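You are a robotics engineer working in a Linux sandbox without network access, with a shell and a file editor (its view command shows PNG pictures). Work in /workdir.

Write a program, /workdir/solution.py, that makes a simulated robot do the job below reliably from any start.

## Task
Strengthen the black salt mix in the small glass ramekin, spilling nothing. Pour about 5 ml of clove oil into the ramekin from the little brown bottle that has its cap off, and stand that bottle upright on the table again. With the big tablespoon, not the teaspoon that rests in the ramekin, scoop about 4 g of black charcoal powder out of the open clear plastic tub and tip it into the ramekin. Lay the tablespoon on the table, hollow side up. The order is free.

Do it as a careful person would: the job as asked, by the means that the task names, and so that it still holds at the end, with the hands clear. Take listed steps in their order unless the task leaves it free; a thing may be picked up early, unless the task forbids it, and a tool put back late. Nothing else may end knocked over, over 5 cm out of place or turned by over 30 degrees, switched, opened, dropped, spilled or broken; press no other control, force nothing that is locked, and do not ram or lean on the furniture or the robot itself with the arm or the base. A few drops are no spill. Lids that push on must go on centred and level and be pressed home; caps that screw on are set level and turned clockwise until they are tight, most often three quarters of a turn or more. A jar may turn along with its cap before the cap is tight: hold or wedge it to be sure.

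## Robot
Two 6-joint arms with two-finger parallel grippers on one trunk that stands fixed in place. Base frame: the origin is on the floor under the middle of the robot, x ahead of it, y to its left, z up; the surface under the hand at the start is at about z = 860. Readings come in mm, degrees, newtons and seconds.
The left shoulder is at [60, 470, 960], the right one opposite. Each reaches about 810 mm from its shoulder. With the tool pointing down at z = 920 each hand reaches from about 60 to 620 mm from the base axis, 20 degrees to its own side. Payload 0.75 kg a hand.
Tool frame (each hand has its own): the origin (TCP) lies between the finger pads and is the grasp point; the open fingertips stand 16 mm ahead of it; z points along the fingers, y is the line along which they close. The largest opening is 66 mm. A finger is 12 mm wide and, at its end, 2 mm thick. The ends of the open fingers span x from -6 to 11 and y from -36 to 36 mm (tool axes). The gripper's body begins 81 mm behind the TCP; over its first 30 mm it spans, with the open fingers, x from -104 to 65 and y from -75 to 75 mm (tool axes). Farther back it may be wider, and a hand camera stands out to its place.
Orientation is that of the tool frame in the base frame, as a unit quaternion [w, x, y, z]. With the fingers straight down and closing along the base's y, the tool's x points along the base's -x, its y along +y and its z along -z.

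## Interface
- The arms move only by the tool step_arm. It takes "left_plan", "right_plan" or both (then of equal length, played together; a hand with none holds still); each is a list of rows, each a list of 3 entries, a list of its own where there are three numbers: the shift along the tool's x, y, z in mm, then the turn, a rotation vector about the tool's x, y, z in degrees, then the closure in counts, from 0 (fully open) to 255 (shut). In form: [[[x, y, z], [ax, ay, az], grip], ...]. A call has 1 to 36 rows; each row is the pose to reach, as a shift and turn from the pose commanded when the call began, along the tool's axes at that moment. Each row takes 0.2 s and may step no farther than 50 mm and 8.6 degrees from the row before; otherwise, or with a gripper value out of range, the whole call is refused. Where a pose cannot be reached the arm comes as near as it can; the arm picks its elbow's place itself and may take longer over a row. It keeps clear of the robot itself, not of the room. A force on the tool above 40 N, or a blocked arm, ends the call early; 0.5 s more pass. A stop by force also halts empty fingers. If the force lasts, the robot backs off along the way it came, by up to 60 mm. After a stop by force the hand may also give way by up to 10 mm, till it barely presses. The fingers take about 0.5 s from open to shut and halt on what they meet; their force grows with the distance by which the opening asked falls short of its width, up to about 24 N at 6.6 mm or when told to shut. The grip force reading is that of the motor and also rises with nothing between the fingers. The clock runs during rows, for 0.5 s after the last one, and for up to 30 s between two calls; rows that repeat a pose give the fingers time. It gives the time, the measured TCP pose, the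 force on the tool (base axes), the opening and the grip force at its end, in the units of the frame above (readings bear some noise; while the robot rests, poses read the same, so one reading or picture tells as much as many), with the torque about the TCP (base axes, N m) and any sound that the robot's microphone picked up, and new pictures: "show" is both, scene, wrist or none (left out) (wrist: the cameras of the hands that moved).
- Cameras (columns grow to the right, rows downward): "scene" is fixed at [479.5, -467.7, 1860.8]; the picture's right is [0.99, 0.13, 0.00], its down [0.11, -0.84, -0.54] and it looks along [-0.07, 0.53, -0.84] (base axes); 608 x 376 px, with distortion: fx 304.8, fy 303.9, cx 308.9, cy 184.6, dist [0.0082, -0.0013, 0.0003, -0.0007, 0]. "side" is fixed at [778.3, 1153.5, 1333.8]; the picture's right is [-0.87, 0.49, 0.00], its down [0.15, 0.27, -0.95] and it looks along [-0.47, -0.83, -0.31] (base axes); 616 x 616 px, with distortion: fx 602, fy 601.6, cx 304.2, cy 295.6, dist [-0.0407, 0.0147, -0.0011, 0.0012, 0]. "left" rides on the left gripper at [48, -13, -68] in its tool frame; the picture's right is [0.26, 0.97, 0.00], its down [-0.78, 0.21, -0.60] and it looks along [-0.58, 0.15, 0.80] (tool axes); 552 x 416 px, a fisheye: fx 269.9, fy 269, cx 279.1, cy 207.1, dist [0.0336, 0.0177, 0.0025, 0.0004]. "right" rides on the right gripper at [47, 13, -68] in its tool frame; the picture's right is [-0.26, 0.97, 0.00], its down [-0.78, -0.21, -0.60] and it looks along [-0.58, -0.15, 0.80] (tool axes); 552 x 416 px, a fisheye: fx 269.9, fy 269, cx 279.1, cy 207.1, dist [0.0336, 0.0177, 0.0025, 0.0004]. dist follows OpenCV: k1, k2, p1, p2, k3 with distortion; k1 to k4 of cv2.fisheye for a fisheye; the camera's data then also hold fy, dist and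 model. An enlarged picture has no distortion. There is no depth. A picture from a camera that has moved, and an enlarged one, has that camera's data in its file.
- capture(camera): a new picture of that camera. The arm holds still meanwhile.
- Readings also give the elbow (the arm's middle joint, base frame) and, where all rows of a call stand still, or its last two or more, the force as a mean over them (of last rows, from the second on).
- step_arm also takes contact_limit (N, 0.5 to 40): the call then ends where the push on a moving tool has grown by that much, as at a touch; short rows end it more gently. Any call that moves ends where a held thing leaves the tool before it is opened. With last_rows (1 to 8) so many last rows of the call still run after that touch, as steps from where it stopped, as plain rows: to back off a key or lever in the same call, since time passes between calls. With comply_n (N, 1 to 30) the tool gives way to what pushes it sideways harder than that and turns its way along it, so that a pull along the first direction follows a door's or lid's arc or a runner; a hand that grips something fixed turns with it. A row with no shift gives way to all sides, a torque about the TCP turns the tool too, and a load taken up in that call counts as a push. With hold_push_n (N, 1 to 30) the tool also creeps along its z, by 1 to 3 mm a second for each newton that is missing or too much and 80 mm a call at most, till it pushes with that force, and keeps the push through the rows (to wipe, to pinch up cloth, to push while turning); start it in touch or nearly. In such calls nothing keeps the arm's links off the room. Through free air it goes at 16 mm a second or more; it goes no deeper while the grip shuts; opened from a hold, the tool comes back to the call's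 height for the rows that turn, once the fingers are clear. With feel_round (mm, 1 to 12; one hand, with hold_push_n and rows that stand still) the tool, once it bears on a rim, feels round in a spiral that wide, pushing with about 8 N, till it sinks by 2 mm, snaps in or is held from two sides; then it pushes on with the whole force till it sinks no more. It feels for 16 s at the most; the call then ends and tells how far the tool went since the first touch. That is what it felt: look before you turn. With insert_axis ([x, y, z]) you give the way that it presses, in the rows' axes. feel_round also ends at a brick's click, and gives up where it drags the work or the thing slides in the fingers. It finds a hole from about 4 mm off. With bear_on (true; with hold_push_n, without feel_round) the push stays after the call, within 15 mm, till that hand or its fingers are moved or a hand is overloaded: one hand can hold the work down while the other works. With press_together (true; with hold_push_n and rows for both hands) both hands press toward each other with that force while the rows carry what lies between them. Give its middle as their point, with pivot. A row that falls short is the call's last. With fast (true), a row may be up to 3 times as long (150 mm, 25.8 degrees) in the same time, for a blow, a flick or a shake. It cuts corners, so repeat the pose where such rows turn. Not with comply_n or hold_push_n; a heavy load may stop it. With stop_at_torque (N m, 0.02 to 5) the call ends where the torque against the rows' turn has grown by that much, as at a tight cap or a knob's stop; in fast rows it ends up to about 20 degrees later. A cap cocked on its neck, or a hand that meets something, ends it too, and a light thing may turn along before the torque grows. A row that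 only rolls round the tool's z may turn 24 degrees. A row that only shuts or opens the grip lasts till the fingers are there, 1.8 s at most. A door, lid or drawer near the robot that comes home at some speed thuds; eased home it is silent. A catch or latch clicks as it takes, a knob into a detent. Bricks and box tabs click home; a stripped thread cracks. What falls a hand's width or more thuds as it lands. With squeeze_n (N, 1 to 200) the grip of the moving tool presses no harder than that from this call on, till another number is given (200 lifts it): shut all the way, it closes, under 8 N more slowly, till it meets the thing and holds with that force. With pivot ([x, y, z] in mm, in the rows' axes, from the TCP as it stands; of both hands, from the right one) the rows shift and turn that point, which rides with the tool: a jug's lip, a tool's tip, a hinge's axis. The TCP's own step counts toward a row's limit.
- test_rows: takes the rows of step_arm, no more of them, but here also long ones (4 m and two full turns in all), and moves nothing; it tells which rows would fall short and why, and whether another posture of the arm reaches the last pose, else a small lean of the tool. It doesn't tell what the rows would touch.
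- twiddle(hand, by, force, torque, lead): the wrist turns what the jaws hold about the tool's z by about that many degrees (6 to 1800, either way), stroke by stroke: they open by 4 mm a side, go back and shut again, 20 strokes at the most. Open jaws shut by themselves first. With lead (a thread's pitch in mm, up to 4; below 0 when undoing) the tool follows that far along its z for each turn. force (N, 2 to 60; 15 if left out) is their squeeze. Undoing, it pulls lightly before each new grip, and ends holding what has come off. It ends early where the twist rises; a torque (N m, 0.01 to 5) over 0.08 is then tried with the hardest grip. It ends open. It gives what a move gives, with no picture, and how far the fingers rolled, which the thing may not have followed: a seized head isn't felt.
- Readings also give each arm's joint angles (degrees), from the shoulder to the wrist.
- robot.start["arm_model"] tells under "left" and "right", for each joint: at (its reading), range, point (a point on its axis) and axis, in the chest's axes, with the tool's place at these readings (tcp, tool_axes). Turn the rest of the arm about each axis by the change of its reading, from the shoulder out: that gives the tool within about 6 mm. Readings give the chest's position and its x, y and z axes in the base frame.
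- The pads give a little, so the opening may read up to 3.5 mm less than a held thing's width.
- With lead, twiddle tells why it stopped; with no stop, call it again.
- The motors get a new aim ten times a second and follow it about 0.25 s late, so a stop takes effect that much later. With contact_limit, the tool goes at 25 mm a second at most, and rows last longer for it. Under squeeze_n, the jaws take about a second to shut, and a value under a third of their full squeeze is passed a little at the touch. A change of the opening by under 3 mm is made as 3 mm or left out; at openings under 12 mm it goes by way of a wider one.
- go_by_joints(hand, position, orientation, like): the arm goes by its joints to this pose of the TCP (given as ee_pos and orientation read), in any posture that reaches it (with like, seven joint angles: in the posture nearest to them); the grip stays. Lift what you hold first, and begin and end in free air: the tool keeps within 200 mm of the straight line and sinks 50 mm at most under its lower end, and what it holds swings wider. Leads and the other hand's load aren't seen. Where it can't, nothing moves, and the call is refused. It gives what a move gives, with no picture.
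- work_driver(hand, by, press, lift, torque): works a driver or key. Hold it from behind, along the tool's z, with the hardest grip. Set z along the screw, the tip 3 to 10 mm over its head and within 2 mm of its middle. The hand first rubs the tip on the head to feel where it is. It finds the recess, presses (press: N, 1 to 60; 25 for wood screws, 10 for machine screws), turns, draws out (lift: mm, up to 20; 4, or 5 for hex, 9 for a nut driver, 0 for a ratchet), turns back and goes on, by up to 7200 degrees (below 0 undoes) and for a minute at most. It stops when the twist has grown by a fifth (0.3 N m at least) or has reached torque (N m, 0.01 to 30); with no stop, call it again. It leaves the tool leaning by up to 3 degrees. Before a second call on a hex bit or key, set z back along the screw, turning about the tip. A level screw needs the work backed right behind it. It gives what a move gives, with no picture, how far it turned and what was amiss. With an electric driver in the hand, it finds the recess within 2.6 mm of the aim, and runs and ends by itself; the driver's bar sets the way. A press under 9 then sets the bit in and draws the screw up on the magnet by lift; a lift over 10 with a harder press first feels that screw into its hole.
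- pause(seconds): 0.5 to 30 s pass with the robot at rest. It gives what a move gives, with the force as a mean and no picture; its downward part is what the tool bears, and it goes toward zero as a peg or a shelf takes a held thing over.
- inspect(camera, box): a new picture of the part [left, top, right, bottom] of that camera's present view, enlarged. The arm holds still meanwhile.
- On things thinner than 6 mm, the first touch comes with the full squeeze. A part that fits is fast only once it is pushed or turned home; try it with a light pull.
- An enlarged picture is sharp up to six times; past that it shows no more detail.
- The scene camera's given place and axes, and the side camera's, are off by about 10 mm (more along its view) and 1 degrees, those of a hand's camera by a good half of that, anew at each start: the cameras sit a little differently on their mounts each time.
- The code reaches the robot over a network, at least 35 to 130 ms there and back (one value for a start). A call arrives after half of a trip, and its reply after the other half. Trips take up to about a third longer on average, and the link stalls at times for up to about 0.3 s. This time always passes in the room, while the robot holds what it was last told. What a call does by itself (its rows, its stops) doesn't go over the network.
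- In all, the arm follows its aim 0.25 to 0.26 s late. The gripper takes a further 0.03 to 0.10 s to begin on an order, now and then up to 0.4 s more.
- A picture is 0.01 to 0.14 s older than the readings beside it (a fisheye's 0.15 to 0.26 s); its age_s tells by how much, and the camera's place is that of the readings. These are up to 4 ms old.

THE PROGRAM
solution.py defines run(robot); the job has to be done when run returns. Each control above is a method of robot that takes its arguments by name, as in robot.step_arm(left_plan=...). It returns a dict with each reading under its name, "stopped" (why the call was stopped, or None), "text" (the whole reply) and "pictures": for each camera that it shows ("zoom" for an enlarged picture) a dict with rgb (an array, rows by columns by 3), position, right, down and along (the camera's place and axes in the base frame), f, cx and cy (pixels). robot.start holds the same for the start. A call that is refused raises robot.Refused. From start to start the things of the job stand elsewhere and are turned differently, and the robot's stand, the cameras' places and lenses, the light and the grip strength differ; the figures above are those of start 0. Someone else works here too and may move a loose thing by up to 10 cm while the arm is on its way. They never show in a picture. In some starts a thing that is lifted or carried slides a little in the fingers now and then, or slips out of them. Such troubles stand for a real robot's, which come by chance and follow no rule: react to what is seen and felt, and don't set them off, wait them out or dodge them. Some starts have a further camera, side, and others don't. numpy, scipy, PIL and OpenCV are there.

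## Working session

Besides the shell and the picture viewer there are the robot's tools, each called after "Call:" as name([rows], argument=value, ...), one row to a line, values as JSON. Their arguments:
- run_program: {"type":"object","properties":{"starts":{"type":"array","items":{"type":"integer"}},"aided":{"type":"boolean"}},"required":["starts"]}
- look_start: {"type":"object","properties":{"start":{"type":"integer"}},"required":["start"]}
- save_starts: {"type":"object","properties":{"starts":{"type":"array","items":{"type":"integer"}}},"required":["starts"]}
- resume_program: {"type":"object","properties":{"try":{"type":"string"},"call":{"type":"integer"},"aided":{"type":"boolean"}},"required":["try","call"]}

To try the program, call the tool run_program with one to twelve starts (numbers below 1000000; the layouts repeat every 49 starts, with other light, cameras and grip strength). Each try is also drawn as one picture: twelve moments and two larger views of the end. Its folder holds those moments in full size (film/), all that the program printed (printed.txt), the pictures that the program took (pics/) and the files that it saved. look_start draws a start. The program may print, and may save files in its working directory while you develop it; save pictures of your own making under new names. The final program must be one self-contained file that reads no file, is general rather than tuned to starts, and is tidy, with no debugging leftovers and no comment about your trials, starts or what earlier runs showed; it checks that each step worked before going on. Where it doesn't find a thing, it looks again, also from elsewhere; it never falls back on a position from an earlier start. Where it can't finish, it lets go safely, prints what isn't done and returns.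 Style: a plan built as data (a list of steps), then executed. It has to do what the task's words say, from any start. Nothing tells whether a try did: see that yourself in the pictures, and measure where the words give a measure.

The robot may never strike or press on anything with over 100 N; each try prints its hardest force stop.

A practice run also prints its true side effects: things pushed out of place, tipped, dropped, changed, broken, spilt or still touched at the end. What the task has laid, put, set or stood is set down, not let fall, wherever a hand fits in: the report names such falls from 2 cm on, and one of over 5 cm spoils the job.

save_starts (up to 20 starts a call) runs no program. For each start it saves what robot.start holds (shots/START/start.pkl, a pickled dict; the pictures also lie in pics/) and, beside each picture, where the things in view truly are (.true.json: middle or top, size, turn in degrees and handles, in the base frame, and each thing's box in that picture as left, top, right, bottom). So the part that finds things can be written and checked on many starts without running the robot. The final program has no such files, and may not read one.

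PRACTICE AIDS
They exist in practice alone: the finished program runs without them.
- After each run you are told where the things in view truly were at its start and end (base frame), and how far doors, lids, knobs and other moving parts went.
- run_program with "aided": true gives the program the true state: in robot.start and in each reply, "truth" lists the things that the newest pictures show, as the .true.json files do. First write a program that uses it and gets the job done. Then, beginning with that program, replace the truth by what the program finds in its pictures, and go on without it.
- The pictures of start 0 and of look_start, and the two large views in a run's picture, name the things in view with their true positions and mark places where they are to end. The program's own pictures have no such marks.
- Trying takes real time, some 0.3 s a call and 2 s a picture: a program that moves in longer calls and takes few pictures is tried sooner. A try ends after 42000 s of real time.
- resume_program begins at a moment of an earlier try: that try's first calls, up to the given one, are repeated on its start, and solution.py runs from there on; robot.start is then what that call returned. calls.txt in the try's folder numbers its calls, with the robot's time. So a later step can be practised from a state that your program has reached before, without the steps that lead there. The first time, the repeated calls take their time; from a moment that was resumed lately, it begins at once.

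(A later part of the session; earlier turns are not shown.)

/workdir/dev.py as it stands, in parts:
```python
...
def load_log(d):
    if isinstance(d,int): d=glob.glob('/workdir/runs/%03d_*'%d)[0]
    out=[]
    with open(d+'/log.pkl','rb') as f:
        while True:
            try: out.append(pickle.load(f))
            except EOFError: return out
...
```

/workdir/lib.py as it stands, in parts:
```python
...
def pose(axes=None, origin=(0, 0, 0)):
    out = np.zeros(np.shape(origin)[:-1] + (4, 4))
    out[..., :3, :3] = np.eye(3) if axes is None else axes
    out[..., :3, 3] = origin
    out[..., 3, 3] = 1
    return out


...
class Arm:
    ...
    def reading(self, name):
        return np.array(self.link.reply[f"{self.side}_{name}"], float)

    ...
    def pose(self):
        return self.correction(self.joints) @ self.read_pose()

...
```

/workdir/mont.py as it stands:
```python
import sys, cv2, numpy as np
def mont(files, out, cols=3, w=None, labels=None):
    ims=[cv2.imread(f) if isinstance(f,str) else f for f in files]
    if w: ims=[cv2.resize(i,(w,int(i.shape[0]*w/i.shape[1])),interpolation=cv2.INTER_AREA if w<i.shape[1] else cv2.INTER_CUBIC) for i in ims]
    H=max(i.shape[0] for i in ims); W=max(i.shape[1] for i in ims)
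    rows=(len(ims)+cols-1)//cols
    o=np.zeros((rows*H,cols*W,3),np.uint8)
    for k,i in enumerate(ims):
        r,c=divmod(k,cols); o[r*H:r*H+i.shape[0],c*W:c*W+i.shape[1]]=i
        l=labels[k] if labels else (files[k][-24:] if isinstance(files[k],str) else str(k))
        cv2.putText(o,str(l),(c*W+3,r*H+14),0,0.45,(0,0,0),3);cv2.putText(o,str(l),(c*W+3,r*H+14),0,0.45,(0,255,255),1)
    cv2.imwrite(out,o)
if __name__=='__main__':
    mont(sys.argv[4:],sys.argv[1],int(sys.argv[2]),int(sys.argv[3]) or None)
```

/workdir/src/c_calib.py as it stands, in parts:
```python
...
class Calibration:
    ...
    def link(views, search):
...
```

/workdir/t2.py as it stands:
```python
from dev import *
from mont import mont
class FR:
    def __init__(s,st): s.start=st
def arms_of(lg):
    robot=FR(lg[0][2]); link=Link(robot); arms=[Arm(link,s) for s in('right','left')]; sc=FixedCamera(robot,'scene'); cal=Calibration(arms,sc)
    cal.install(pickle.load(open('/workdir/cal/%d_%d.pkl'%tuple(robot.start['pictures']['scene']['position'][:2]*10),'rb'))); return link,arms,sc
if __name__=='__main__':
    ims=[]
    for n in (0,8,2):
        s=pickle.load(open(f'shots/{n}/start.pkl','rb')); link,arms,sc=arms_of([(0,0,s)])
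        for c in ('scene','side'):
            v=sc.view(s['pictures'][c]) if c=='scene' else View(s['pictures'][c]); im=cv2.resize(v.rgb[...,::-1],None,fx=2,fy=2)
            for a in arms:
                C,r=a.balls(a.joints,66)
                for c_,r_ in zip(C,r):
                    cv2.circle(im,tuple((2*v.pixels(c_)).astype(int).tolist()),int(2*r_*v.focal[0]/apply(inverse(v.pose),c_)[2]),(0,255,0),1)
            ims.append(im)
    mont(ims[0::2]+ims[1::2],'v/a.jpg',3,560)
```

View /workdir/v/a.jpg

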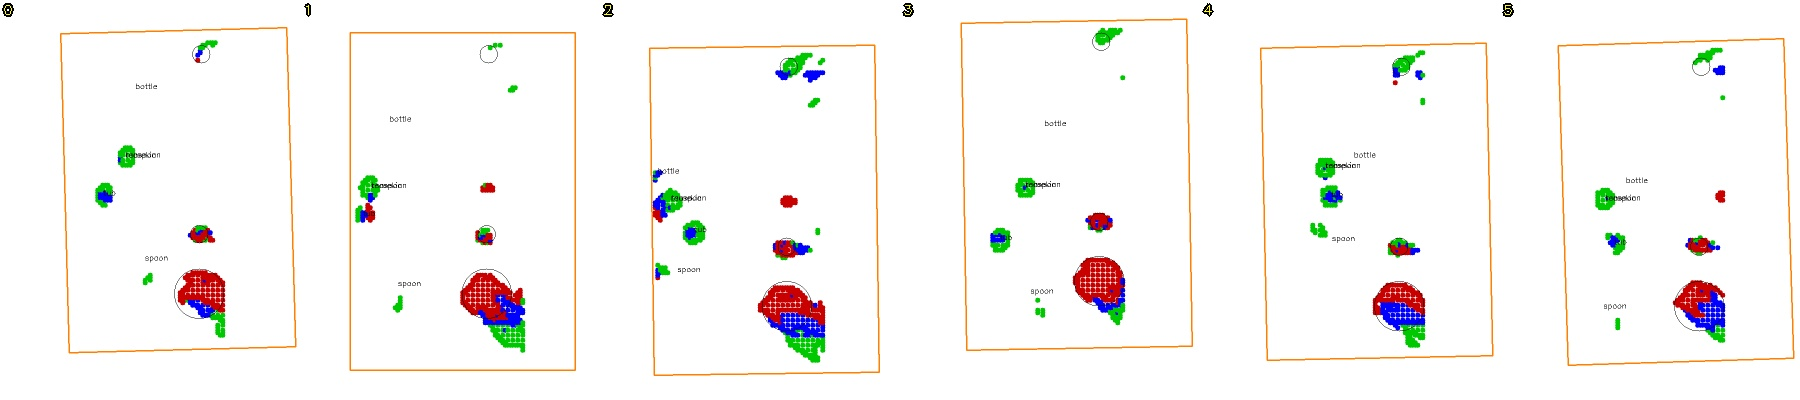

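```bash
cd /workdir; cat > t3.py <<'EOF'
from t2 import *
for d in ('018_start0','018_start8','018_start26'):
  lg=load_log('runs/'+d); link,(R,L),sc=arms_of(lg)
  for i,(n,k,r) in enumerate(lg[:19]):
    if n=='step_arm' and 'left_plan' in k and i>8: link.reply=r; print(i,len(k['left_plan']),k['left_plan'][-1][2],L.pose[:3,3],L.joints,L.reading('wrist_force'),np.array(k['left_plan'][-1][0]))
EOF
python t3.py
```

```text
9 14 23 [512.84 400.69 925.52] [ 27.9  21.8   0.  100.9 -54.5  67.1 111.3] [ 2.3 -0.6  5.6] [-242.5   -67.77  223.43]
10 10 23 [546.18 447.62 877.93] [ 20.3  28.6   0.  100.3 -60.3  58.4 114.1] [-13.1   1.8   4.7] [-6.77 -4.35 71.58]
11 2 23 [547.26 446.88 881.67] [ 20.5  28.3   0.  100.3 -60.8  58.6 114.7] [ 4.   0.8 -9.3] [-16.41  -3.   -15.84]
12 2 23 [545.58 446.19 878.74] [ 20.7  28.6   0.  100.3 -60.4  58.9 114.6] [-2.8  1.4  5.8] [18.5   4.96 12.47]
13 2 23 [546.09 446.69 880.46] [ 20.6  28.4   0.  100.3 -60.6  58.9 113.9] [ 3.  -1.1 -8.7] [-19.46  -1.74 -10.92]
14 2 23 [546.67 447.22 882.07] [ 20.5  28.4   0.  100.1 -60.6  59.1 114. ] [-1.4  0.8 -7.7] [-0.35  0.21  0.31]
15 1 23 [546.78 447.42 882.37] [ 20.5  28.4   0.  100.  -60.6  59.1 114.1] [ 0.8  1.1 -1.7] [10.35  1.96  5.26]
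16 3 255 [546.77 447.32 882.47] [ 20.5  28.4   0.  100.  -60.6  59.1 114.2] [ 0.9 -0.3  0.3] [0. 0. 0.]
17 3 255 [546.77 447.32 882.47] [ 20.5  28.4   0.  100.  -60.6  59.1 114.2] [ 1.5  0.6 -0.3] [0. 0. 0.]
18 4 255 [547.49 447.35 899.82] [ 20.5  26.5   0.   99.2 -59.1  60.6 111.1] [  0.5   0.3 -11.2] [-24.54  -1.18 -20.14]
9 15 23 [553.81 346.71 924.33] [  -3.5   24.2    0.    97.4   63.6   55.4 -103.1] [-11.6  -1.2   2.2] [-296.84 -118.93  209.27]
10 9 23 [576.66 296.86 878.21] [   3.    32.6    0.    93.    68.1   48.7 -104.4] [-16.9   2.    3.6] [ 2.11 -2.6  71.9 ]
11 2 23 [577.08 295.79 879.59] [   3.1   32.6    0.    92.7   67.9   49.  -103.9] [-1.2 -0.1 -8.8] [-18.71  -0.46 -12.7 ]
12 2 23 [576.46 295.98 878.61] [   3.1   32.6    0.    92.9   67.8   48.8 -104. ] [18.8  0.1 -6.1] [ 6.62 -3.46  1.73]
13 2 23 [576.16 296.1  878.5 ] [   3.1   32.6    0.    92.9   67.7   48.7 -104. ] [12.9  0.  -6.8] [-0.27 -0.09 -0.28]
14 2 23 [575.03 295.23 878.86] [   3.1   32.5    0.    93.    67.7   49.1 -104.1] [12.6 -1.4 -7.4] [-0.65 -1.49 -0.34]
15 1 23 [574.86 295.12 879.11] [   3.2   32.5    0.    93.    67.7   49.2 -104.1] [-9.1  0.  -0.8] [7.58 1.57 5.4 ]
16 3 255 [574.83 295.06 879.34] [   3.1   32.5    0.    92.9   67.7   49.2 -104.1] [-8.1 -0.8  0.1] [0. 0. 0.]
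17 3 255 [575.03 295.03 879.55] [   3.1   32.5    0.    92.9   67.7   49.3 -104.1] [-7.1 -0.1  0. ] [0. 0. 0.]
18 4 255 [576.85 294.95 898.29] [   3.1   30.7    0.    91.8   65.5   50.3 -100.5] [-2.3  0.  -9. ] [-29.4    0.49 -19.91]
9 18 23 [528.37 120.68 924.95] [ 22.7  57.9   0.   35.5  49.3  91.8 -98.9] [-27.   12.1  -0.3] [-261.19 -362.54  216.59]
10 9 23 [501.12  74.8  878.55] [  27.8   58.2    0.    43.9   50.3   82.5 -102.4] [ 5.6 -0.7  6.4] [ 4.38 -6.72 72.79]
11 2 23 [503.54  73.77 878.76] [  27.9   58.8    0.    42.5   49.9   82.6 -101.7] [-22.4  12.1   2.2] [-2.43  3.49 -3.4 ]
12 2 23 [502.94  73.87 879.87] [  27.9   58.6    0.    42.7   50.    82.6 -101.9] [ 25.5 -12.9  -5. ] [-20.12   1.8  -16.38]
13 2 23 [502.84  73.58 881.45] [  27.9   58.4    0.    42.8   50.    82.7 -101.9] [ 29.2 -14.8  -5.5] [-0.54 -0.52 -0.41]
14 2 23 [501.55  74.16 881.29] [  27.9   58.2    0.    43.3   50.    82.7 -102.2] [ 29.9 -15.9  -5.4] [ 0.41 -0.75  0.25]
15 1 23 [501.45  74.26 881.2 ] [  27.9   58.2    0.    43.3   50.    82.7 -102.2] [ 8.6 -4.8 -1.5] [10.01 -1.68  7.44]
16 3 255 [501.14  74.48 881.89] [  27.9   58.1    0.    43.3   50.    82.9 -101.9] [-4.1  2.4 -0.1] [0. 0. 0.]
17 3 255 [501.24  74.48 881.99] [  27.9   58.1    0.    43.3   50.    82.9 -101.9] [-2.9  2.4 -0.3] [0. 0. 0.]
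18 4 255 [500.68  74.27 903.06] [ 28.   56.8   0.   41.7  49.9  84.8 -99.6] [ 0.7 -0.6 -8.7] [-31.44   3.57 -26.01]
```

```bash
cd /workdir && ls && wc -l src/*.py *.py
```

```text
__pycache__
build.sh
cal
caltest.py
dettest.py
dev.py
fake.py
fit.py
fit2.py
fr.py
lib.py
mont.py
pics
runs
sfm.py
sfm2.py
shots
show.py
solution.py
src
start0
t.py
t2.py
t3.py
v
   222 src/a_geom.py
   235 src/b_arm.py
   175 src/c_calib.py
    48 src/d_shapes.py
   215 src/e_vision.py
   153 src/f_plan.py
    13 caltest.py
    13 dettest.py
   156 dev.py
    21 fake.py
    38 fit.py
     7 fit2.py
    15 fr.py
  1048 lib.py
    14 mont.py
    28 sfm.py
    69 sfm2.py
    10 show.py
    34 solution.py
     4 t.py
    19 t2.py
     5 t3.py
  2542 total
```

```bash
cd /workdir && cat src/a_geom.py src/b_arm.py
```

```text
import heapq

import cv2
import numpy as np
from scipy import ndimage
from scipy.optimize import least_squares
from scipy.spatial.distance import cdist
from scipy.spatial.transform import Rotation

UP = np.array([0.0, 0.0, 1.0])


# ---------------------------------------------------------------- geometry

def unit(v):
    v = np.asarray(v, float)
    return v / np.linalg.norm(v, axis=-1, keepdims=True)


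def turn(vector):
    """Rotation matrix of a rotation vector in degrees."""
    return Rotation.from_rotvec(np.asarray(vector, float), degrees=True).as_matrix()


def turn_vector(matrix):
    return Rotation.from_matrix(matrix).as_rotvec(degrees=True)


def spin(axis, degrees):
    """Rotation matrices about the x (0), y (1) or z (2) axis."""
    a, i, j = np.radians(degrees), (axis + 1) % 3, (axis + 2) % 3
    out = np.zeros(np.shape(a) + (3, 3))
    out[..., axis, axis] = 1
    out[..., i, i] = out[..., j, j] = np.cos(a)
    out[..., j, i] = np.sin(a)
    out[..., i, j] = -out[..., j, i]
    return out


def angle(y, x):
    return np.degrees(np.arctan2(y, x))


def pose(axes=None, origin=(0, 0, 0)):
    out = np.zeros(np.shape(origin)[:-1] + (4, 4))
    out[..., :3, :3] = np.eye(3) if axes is None else axes
    out[..., :3, 3] = origin
    out[..., 3, 3] = 1
    return out


def inverse(t):
    return pose(t[:3, :3].T, -t[:3, :3].T @ t[:3, 3])


def apply(t, points):
    """Points moved by one pose, or a list of points moved by each of many poses."""
    return np.asarray(points, float) @ np.swapaxes(t[..., :3, :3], -1, -2) + (t[:3, 3] if t.ndim == 2 else t[..., None, :3, 3])


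def shifted(t, shift):
    return pose(None, shift) @ t


def turned_about(t, vector, point):
    r = turn(vector)
    return pose(r, point - r @ point) @ t


def blend(a, b, share):
    r = a[:3, :3] @ turn(share * turn_vector(a[:3, :3].T @ b[:3, :3]))
    return pose(r, a[:3, 3] + share * (b[:3, 3] - a[:3, 3]))


def gap(a, b):
    """Distance in mm and angle in degrees between two poses."""
    return (np.linalg.norm(a[:3, 3] - b[:3, 3]),
            np.linalg.norm(turn_vector(a[:3, :3].T @ b[:3, :3])))


def level(heading):
    return np.array([np.cos(np.radians(heading)), np.sin(np.radians(heading)), 0.0])


def heading_of(v):
    return angle(v[1], v[0])


def wrap(degrees):
    return (degrees + 180.0) % 360.0 - 180.0


def tool_axes(heading, pitch, roll=0.0):
    """Fingers point along heading, pitch degrees below level; roll 0 has the camera underneath."""
    return turn([0, 0, heading]) @ turn([0, 90 + pitch, 0]) @ turn([0, 0, roll])


# ---------------------------------------------------------------- cameras

COVER_CELL = 4


class View:
    """A picture with its lens and the pose of its camera."""

    def __init__(self, picture):
        self.rgb = np.asarray(picture["rgb"], np.uint8)
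        self.height, self.width = self.rgb.shape[:2]
        self.focal = np.array([picture["f"], picture.get("fy", picture["f"])], float)
        self.centre = np.array([picture["cx"], picture["cy"]], float)
        self.model = picture.get("model")
        self.dist = np.asarray(picture.get("dist", np.zeros(5)), float)
        u, _, vt = np.linalg.svd(np.column_stack([picture[k] for k in ("right", "down", "along")]))
        self.pose = pose(u @ vt, picture["position"])
        self.free = np.full((self.height // COVER_CELL + 1, self.width // COVER_CELL + 1), np.inf)

    def lens(self, local):
        """Pixels of points given in the camera's own axes."""
        x, y, z = local[..., 0], local[..., 1], local[..., 2]
        k = self.dist
        if self.model == "fisheye":
            r = np.hypot(x, y) + 1e-9
            a = np.arctan2(r, z)
            s = a * a
            scale = a * (1 + s * (k[0] + s * (k[1] + s * (k[2] + s * k[3])))) / r
            x, y = x * scale, y * scale
        else:
            z = np.maximum(z, 0.3 * np.hypot(x, y) + 1e-6)
            x, y = x / z, y / z
            if self.model == "radial":
                s = np.minimum(x * x + y * y, 2.0)
                scale = 1 + s * (k[0] + s * (k[1] + s * k[4]))
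                x, y = (x * scale + 2 * k[2] * x * y + k[3] * (s + 2 * x * x),
                        y * scale + 2 * k[3] * x * y + k[2] * (s + 2 * y * y))
        return np.stack([x, y], -1) * self.focal + self.centre

    def pixels(self, points):
        return self.lens(apply(inverse(self.pose), points))

    def rays(self, pixels):
        pixels = np.asarray(pixels, float)
        m = (pixels - self.centre) / self.focal
        if self.model == "fisheye":
            r = np.linalg.norm(m, axis=-1, keepdims=True) + 1e-9
            table = np.linspace(0, 1.6, 400)
            bent = table * np.polyval(np.r_[self.dist[3::-1], 1.0], table ** 2)
            a = np.interp(r, bent, table)
            local = np.concatenate([m / r * np.sin(a), np.cos(a)], -1)
        else:
            if self.model == "radial":
                m = cv2.undistortPoints(m.reshape(-1, 1, 2), np.eye(3), self.dist).reshape(m.shape)
            local = unit(np.concatenate([m, np.ones_like(m[..., :1])], -1))
        return local @ self.pose[:3, :3].T

    def on_plane(self, pixels, z):
        rays = self.rays(pixels)
        return self.pose[:3, 3] + rays * (z - self.pose[2, 3]) / rays[..., 2:]

    def inside(self, pixels, margin=0):
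        u, v = pixels[..., 0], pixels[..., 1]
        return (u >= margin) & (v >= margin) & (u <= self.width - 1 - margin) & (v <= self.height - 1 - margin)

    def cover(self, centres, radii):
        """Notes how far the camera sees in each direction before one of these balls is in the way."""
        away = centres - self.pose[:3, 3]
        far = np.linalg.norm(away, axis=1)
        keep = far > radii + 15
        rays = self.rays((np.indices(self.free.shape)[::-1].transpose(1, 2, 0) + 0.5) * COVER_CELL)
        hit = rays @ away[keep].T > np.sqrt(far[keep] ** 2 - (radii[keep] + 1) ** 2)
        self.free = np.minimum(self.free, np.where(hit, far[keep], np.inf).min(-1))

    def sees(self, points):
        """Pixels of points, and which of them lie in the picture uncovered."""
        pixels = self.pixels(points)
        cell = (np.clip(pixels, 0, [self.width - 1, self.height - 1]) / COVER_CELL).astype(int)
        far = np.linalg.norm(points - self.pose[:3, 3], axis=-1)
        return pixels, self.inside(pixels, 3) & (far < self.free[cell[..., 1], cell[..., 0]])


# ---------------------------------------------------------------- kinematics

class Kinematics:
    """Closed-form model of one arm, with its measures taken from the robot's own description."""

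    def __init__(self, start, side):
        model = start["arm_model"][side]
        points = np.array(model["point"]) + start["chest position"]
        self.shoulder = points[1]
        self.upper = np.linalg.norm(points[3] - points[1])
        self.fore = np.linalg.norm(points[5] - points[3])
        self.hand = np.linalg.norm(np.array(model["tcp"]) + start["chest position"] - points[5])
        self.lean = np.degrees(np.arcsin((points[3, 2] - points[1, 2]) / self.upper)) + model["at"][1]
        mirror = np.sign(model["axis"][0][2])
        self.signs = np.array([mirror, 1, 1, 1, mirror, 1, mirror])
        self.limits = np.array(model["range"], float)

    def chain(self, joints):
        """The elbow's place and the tool's pose, for one set of joint angles or many."""
        q = np.asarray(joints) * self.signs
        base = spin(2, q[..., 0])
        elbow = self.shoulder + self.upper * (base @ spin(1, q[..., 1] - self.lean))[..., 0]
        fore = base @ spin(1, q[..., 1] + q[..., 3])
        axes = fore @ spin(2, q[..., 4]) @ spin(1, q[..., 5]) @ spin(2, q[..., 6])
        return elbow, pose(axes, elbow + self.fore * fore[..., 2] + self.hand * axes[..., 2])

    def forward(self, joints):
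        return self.chain(joints)[1]

    def solve(self, target, bent=1, roll=None):
        """Joint angles for tool poses, the wrist bent one way (1) or the other (-1), or with a given forearm roll."""
        w = target[..., :3, 3] - self.hand * target[..., :3, 2] - self.shoulder
        far = np.linalg.norm(w, axis=-1)
        bend = np.arccos(np.clip((far ** 2 - self.upper ** 2 - self.fore ** 2) / (2 * self.upper * self.fore), -1, 1))
        rise = np.arcsin(w[..., 2] / far) + np.arctan2(self.fore * np.sin(bend), self.upper + self.fore * np.cos(bend))
        yaw, slope, lift = angle(w[..., 1], w[..., 0]), 90 + np.degrees(bend - rise), self.lean - np.degrees(rise)
        m = spin(1, -slope) @ spin(2, -yaw) @ target[..., :3, :3]
        roll = angle(bent * m[..., 1, 2], bent * m[..., 0, 2]) if roll is None else roll * self.signs[4]
        m = spin(2, -roll) @ m
        pitch = angle(m[..., 0, 2], m[..., 2, 2])
        m = spin(1, -pitch) @ m
        twist = angle(m[..., 1, 0] - m[..., 0, 1], m[..., 0, 0] + m[..., 1, 1])
        return self.signs * np.stack([yaw, lift, 0 * yaw, slope - lift, roll, pitch, twist], -1)


# ---------------------------------------------------------------- arms

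TABLE = 860.0


class Trouble(Exception):
    """A step did not work."""


class Stopped(Trouble):
    """The robot ended a move early."""


# The hand as balls (x, y, z, radius) in the tool's axes; a finger's y counts from its pad.
FINGER = np.array([(2, 1, 11.5, 5), (0, 4, 0, 9), (-9, 9, -15, 9), (6, 9, -15, 9), (-14, 13, -30, 11), (8, 13, -30, 11),
                   (-19, 17, -47, 14), (16, 17, -47, 14), (0, 15, -65, 22)])
PALM = np.array([(x, y, -88, 17) for x in (-20, 7) for y in range(-63, 64, 21)]
                + [(33, 17, -84, 18), (49, 17, -83, 18), (-12, 0, -118, 34), (-58, 0, -118, 30), (-96, 0, -118, 32)], float)
WRIST = np.array([(0, 0, -155, 43), (0, 0, -195, 46)], float)


class Link:
    """The robot and its newest readings."""

    def __init__(self, robot):
        self.robot, self.reply = robot, robot.start


class Arm:
    """Moves one arm through true poses, allowing for its joints' offsets, sag and friction."""

    def __init__(self, link, side):
        self.link, self.robot, self.side = link, link.robot, side
        self.kin = Kinematics(self.robot.start, side)
        self.outward = np.sign(self.kin.shoulder[1])
        self.offsets = np.zeros(7)
        self.base = np.eye(4)
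        self.mount = np.eye(4)
        self.sense = np.zeros(7)
        self.learnt = {-1: np.zeros(7), 1: np.zeros(7)}
        self.command = self.kin.forward(self.joints - self.droop(self.joints, self.sense))
        self.grip = 0
        self.lens = self.robot.start["pictures"][side]
        self.seat = inverse(self.read_pose()) @ View(self.lens).pose

    def reading(self, name):
        return np.array(self.link.reply[f"{self.side}_{name}"], float)

    @property
    def joints(self):
        return self.reading("joint angles")

    @property
    def pose(self):
        return self.correction(self.joints) @ self.read_pose()

    @property
    def camera(self):
        """The pose of the hand's camera in the tool's axes."""
        return self.seat @ self.mount

    def read_pose(self):
        return pose(Rotation.from_quat(np.roll(self.reading("orientation"), -1)).as_matrix(), self.reading("ee_pos"))

    def forward(self, joints):
        return self.base @ self.kin.forward(joints + self.offsets)

    def correction(self, joints):
        return self.forward(joints) @ inverse(self.kin.forward(joints))

    def solve(self, target, bent=1):
        """Joint readings that put the tool at true poses."""
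        return self.kin.solve(inverse(self.base) @ target, bent) - self.offsets

    def room(self, q):
        """Degrees left to the nearest joint limit or to the stretched elbow."""
        room = np.minimum(q - self.kin.limits[:, 0], self.kin.limits[:, 1] - q)
        return np.minimum(np.delete(room, 2, -1).min(-1) - 3, q[..., 3] - 24)

    def follow(self, target, near):
        """Joint readings next to given ones; a nearly straight wrist gives up some yaw rather than spin round."""
        options = [near + wrap(self.solve(target, bent) - near) for bent in (1, -1)]
        q = min(options, key=lambda option: abs(option[4] - near[4]))
        most = 1.0 + 0.12 * q[5] ** 2
        if abs(q[4] - near[4]) > most:
            roll = near[4] + np.clip(q[4] - near[4], -most, most) + self.offsets[4]
            local = aim = inverse(self.base) @ target
            for _ in range(5):
                q = self.kin.solve(aim, roll=roll)
                aim = shifted(aim, 0.7 * (local - self.kin.forward(q))[:3, 3])
            q = near + wrap(q - self.offsets - near)
        return q

    def balls(self, q, width, load=()):
        """Centres and radii of balls that fill the load, the hand and the arm at these joint readings."""
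        finger = FINGER + [0, width / 2, 0, 0]
        hand = np.vstack([np.reshape(load, (-1, 4)), finger, finger * [1, -1, 1, 1], PALM * [1, -self.outward, 1, 1], WRIST])
        elbow, tool = self.kin.chain(q + self.offsets)
        elbow, wrist = elbow[..., None, :], apply(tool, [(0, 0, -self.kin.hand)])
        share = np.linspace(1 / 7, 1, 7)[:, None]
        corner = wrist + 1.2 * (elbow - wrist)
        centres = [apply(tool, hand[:, :3]), wrist + share * (corner - wrist), corner + share * (self.kin.shoulder - corner)]
        return apply(self.base, np.concatenate(centres, -2)), np.r_[hand[:, 3], [42] * 7, [50] * 7]

    def droop(self, q, sense):
        """By how much each joint rests off its command after moving in the given sense."""
        kin, t = self.kin, self.kin.forward(q)
        out = level(q[0] * kin.signs[0])
        wrist = t[:3, 3] - kin.hand * t[:3, 2] - kin.shoulder
        elbow = kin.upper * np.cos(np.radians(q[1] - kin.lean))
        fore = unit(wrist - elbow * out + kin.upper * np.sin(np.radians(q[1] - kin.lean)) * UP)
        hand = np.cross(UP, 0.88 * t[:3, 2] - 0.09 * t[:3, 0])
        hand_out = hand @ np.cross(UP, out)
        load_shoulder = 0.00917 * elbow + 0.0125 * wrist @ out + hand_out
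        load_elbow = 0.0125 * (wrist @ out - elbow) + hand_out
        hinge = np.cross(fore, t[:3, 2])
        sag = np.array([0, 0.2 + 0.16 * load_shoulder, 0, 0.085 * load_elbow, 0.48 * hand @ fore * kin.signs[4],
                        0.38 * hand @ hinge / (np.linalg.norm(hinge) + 1e-6), 0])
        friction = np.array([0.17, 0.48 + 0.088 * abs(load_shoulder), 0, 0.45, 0.23, 0.26, 0.28])
        return sag - sense * friction + ((1 + sense) * self.learnt[1] + (1 - sense) * self.learnt[-1]) / 2

    def line(self, targets, step=25.0, degrees=7.0, since=None):
        """Joint readings along straight stretches through the target poses."""
        rows = [self.joints if since is None else since]
        a = self.forward(rows[0])
        for b in targets:
            far, swung = gap(a, b)
            count = int(max(far / step, swung / degrees, 1) + 0.9)
            for i in range(count):
                rows.append(self.follow(blend(a, b, (i + 1) / count), rows[-1]))
                if self.room(rows[-1]) < -2:
                    raise Trouble(f"the {self.side} arm cannot reach a pose on its way")
            a = b
        return rows[1:]

    def play(self, rows, **options):
        """Run through joint readings, one a row, leading each joint by its sag and friction."""
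        aims, rest, sense, previous = [], self.joints, self.sense.copy(), self.command
        travelled = np.zeros(7)
        for q in rows:
            moving = np.abs(q - rest) > np.where(np.sign(q - rest) == sense, 0.0, 0.09)
            travelled = np.where(moving & (np.sign(q - rest) != sense), 0, travelled) + moving * np.abs(q - rest)
            sense = np.where(moving, np.sign(q - rest), sense)
            rest = np.where(moving, q, rest)
            lead = np.clip(rest - self.droop(rest, sense), self.kin.limits[:, 0], self.kin.limits[:, 1])
            aim = self.kin.forward(lead)
            far, swung = gap(previous, aim)
            count = int(max(far / 45, swung / 8.3)) + 1
            aims += [blend(previous, aim, (i + 1) / count) for i in range(count)]
            previous = aim
        self.send(aims, **options)
        self.sense = sense
        miss = np.clip(self.joints - rest, -0.5, 0.5)
        for way in (-1, 1):
            learn = (sense == way) & (travelled > 0.05) & (np.abs(self.joints - rest).max() < 1.0)
            self.learnt[way] = np.clip(self.learnt[way] + 0.5 * miss * learn, -0.8, 0.8)

    def send(self, aims, **options):
        for first in range(0, len(aims), 36):
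            part, back = aims[first:first + 36], inverse(self.command)
            plan = [[(back @ t)[:3, 3].tolist(), turn_vector((back @ t)[:3, :3]).tolist(), int(self.grip)] for t in part]
            self.link.reply = self.robot.step_arm(**{self.side + "_plan": plan}, **options)
            self.command = part[-1]
            if self.link.reply["stopped"]:
                self.sense = np.zeros(7)
                self.command = self.kin.forward(self.joints - self.droop(self.joints, self.sense))
                raise Stopped(f"the {self.side} arm stopped: {self.link.reply['stopped']}")

    def move(self, *targets, step=25.0, degrees=7.0, **options):
        self.play(self.line(targets, step, degrees), **options)

    def settle(self, target, within=1.0, point=(0, 0, 0), tries=4):
        """Correct until a point that rides with the tool is where the target pose puts it."""
        for _ in range(tries):
            if np.linalg.norm(apply(self.pose, point) - apply(target, point)) < within:
                break
            self.play([self.follow(target, self.joints)] * 2)

    def rest(self):
        """Take the lead off the joints, so that friction holds them still."""
        self.sense = np.zeros(7)
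        self.send([self.kin.forward(self.joints - self.droop(self.joints, self.sense))])

    def swing(self, goal, since=None, step=40.0, degrees=7.5):
        """Joint readings along a straight line in joint space."""
        since = self.joints if since is None else since
        probes = [self.kin.forward(since + (goal - since) * s) for s in np.linspace(0, 1, 9)]
        far, swung = np.max([gap(a, b) for a, b in zip(probes, probes[1:])], 0) * 8
        count = int(max(far / step, swung / degrees, np.abs(goal - since).max() / 10)) + 1
        return [since + (goal - since) * (i + 1) / count for i in range(count)]

    def open_to(self, width, **options):
        self.grip = int(np.clip(round(255 * (1 - width / 66.0)), 0, 255))
        self.send([self.command] * 3, **options)

    def view(self, picture):
        """A picture of this hand's camera, placed where the camera truly is."""
        view = View(picture)
        view.arm, view.joints, view.read = self, self.joints, view.pose
        view.pose = self.correction(view.joints) @ view.read @ self.mount
        return view

    def look(self):
        return self.view(self.robot.capture(camera=self.side)["pictures"][self.side])

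    def outlook(self):
        """The camera's present field of view, without taking a picture."""
        view = self.view(self.lens)
        view.pose = self.pose @ self.camera
        return view


class FixedCamera:
    """The scene camera, with the same ways of looking as a hand's."""

    def __init__(self, robot, name):
        self.robot, self.side = robot, name
        self.mount = np.eye(4)

    def correction(self, joints):
        return np.eye(4)

    def view(self, picture):
        view = View(picture)
        view.arm, view.joints, view.read = self, None, view.pose
        view.pose = view.read @ self.mount
        return view

    def look(self):
        return self.view(self.robot.capture(camera=self.side)["pictures"][self.side])

    def outlook(self):
        return self.view(self.robot.start["pictures"][self.side])
```

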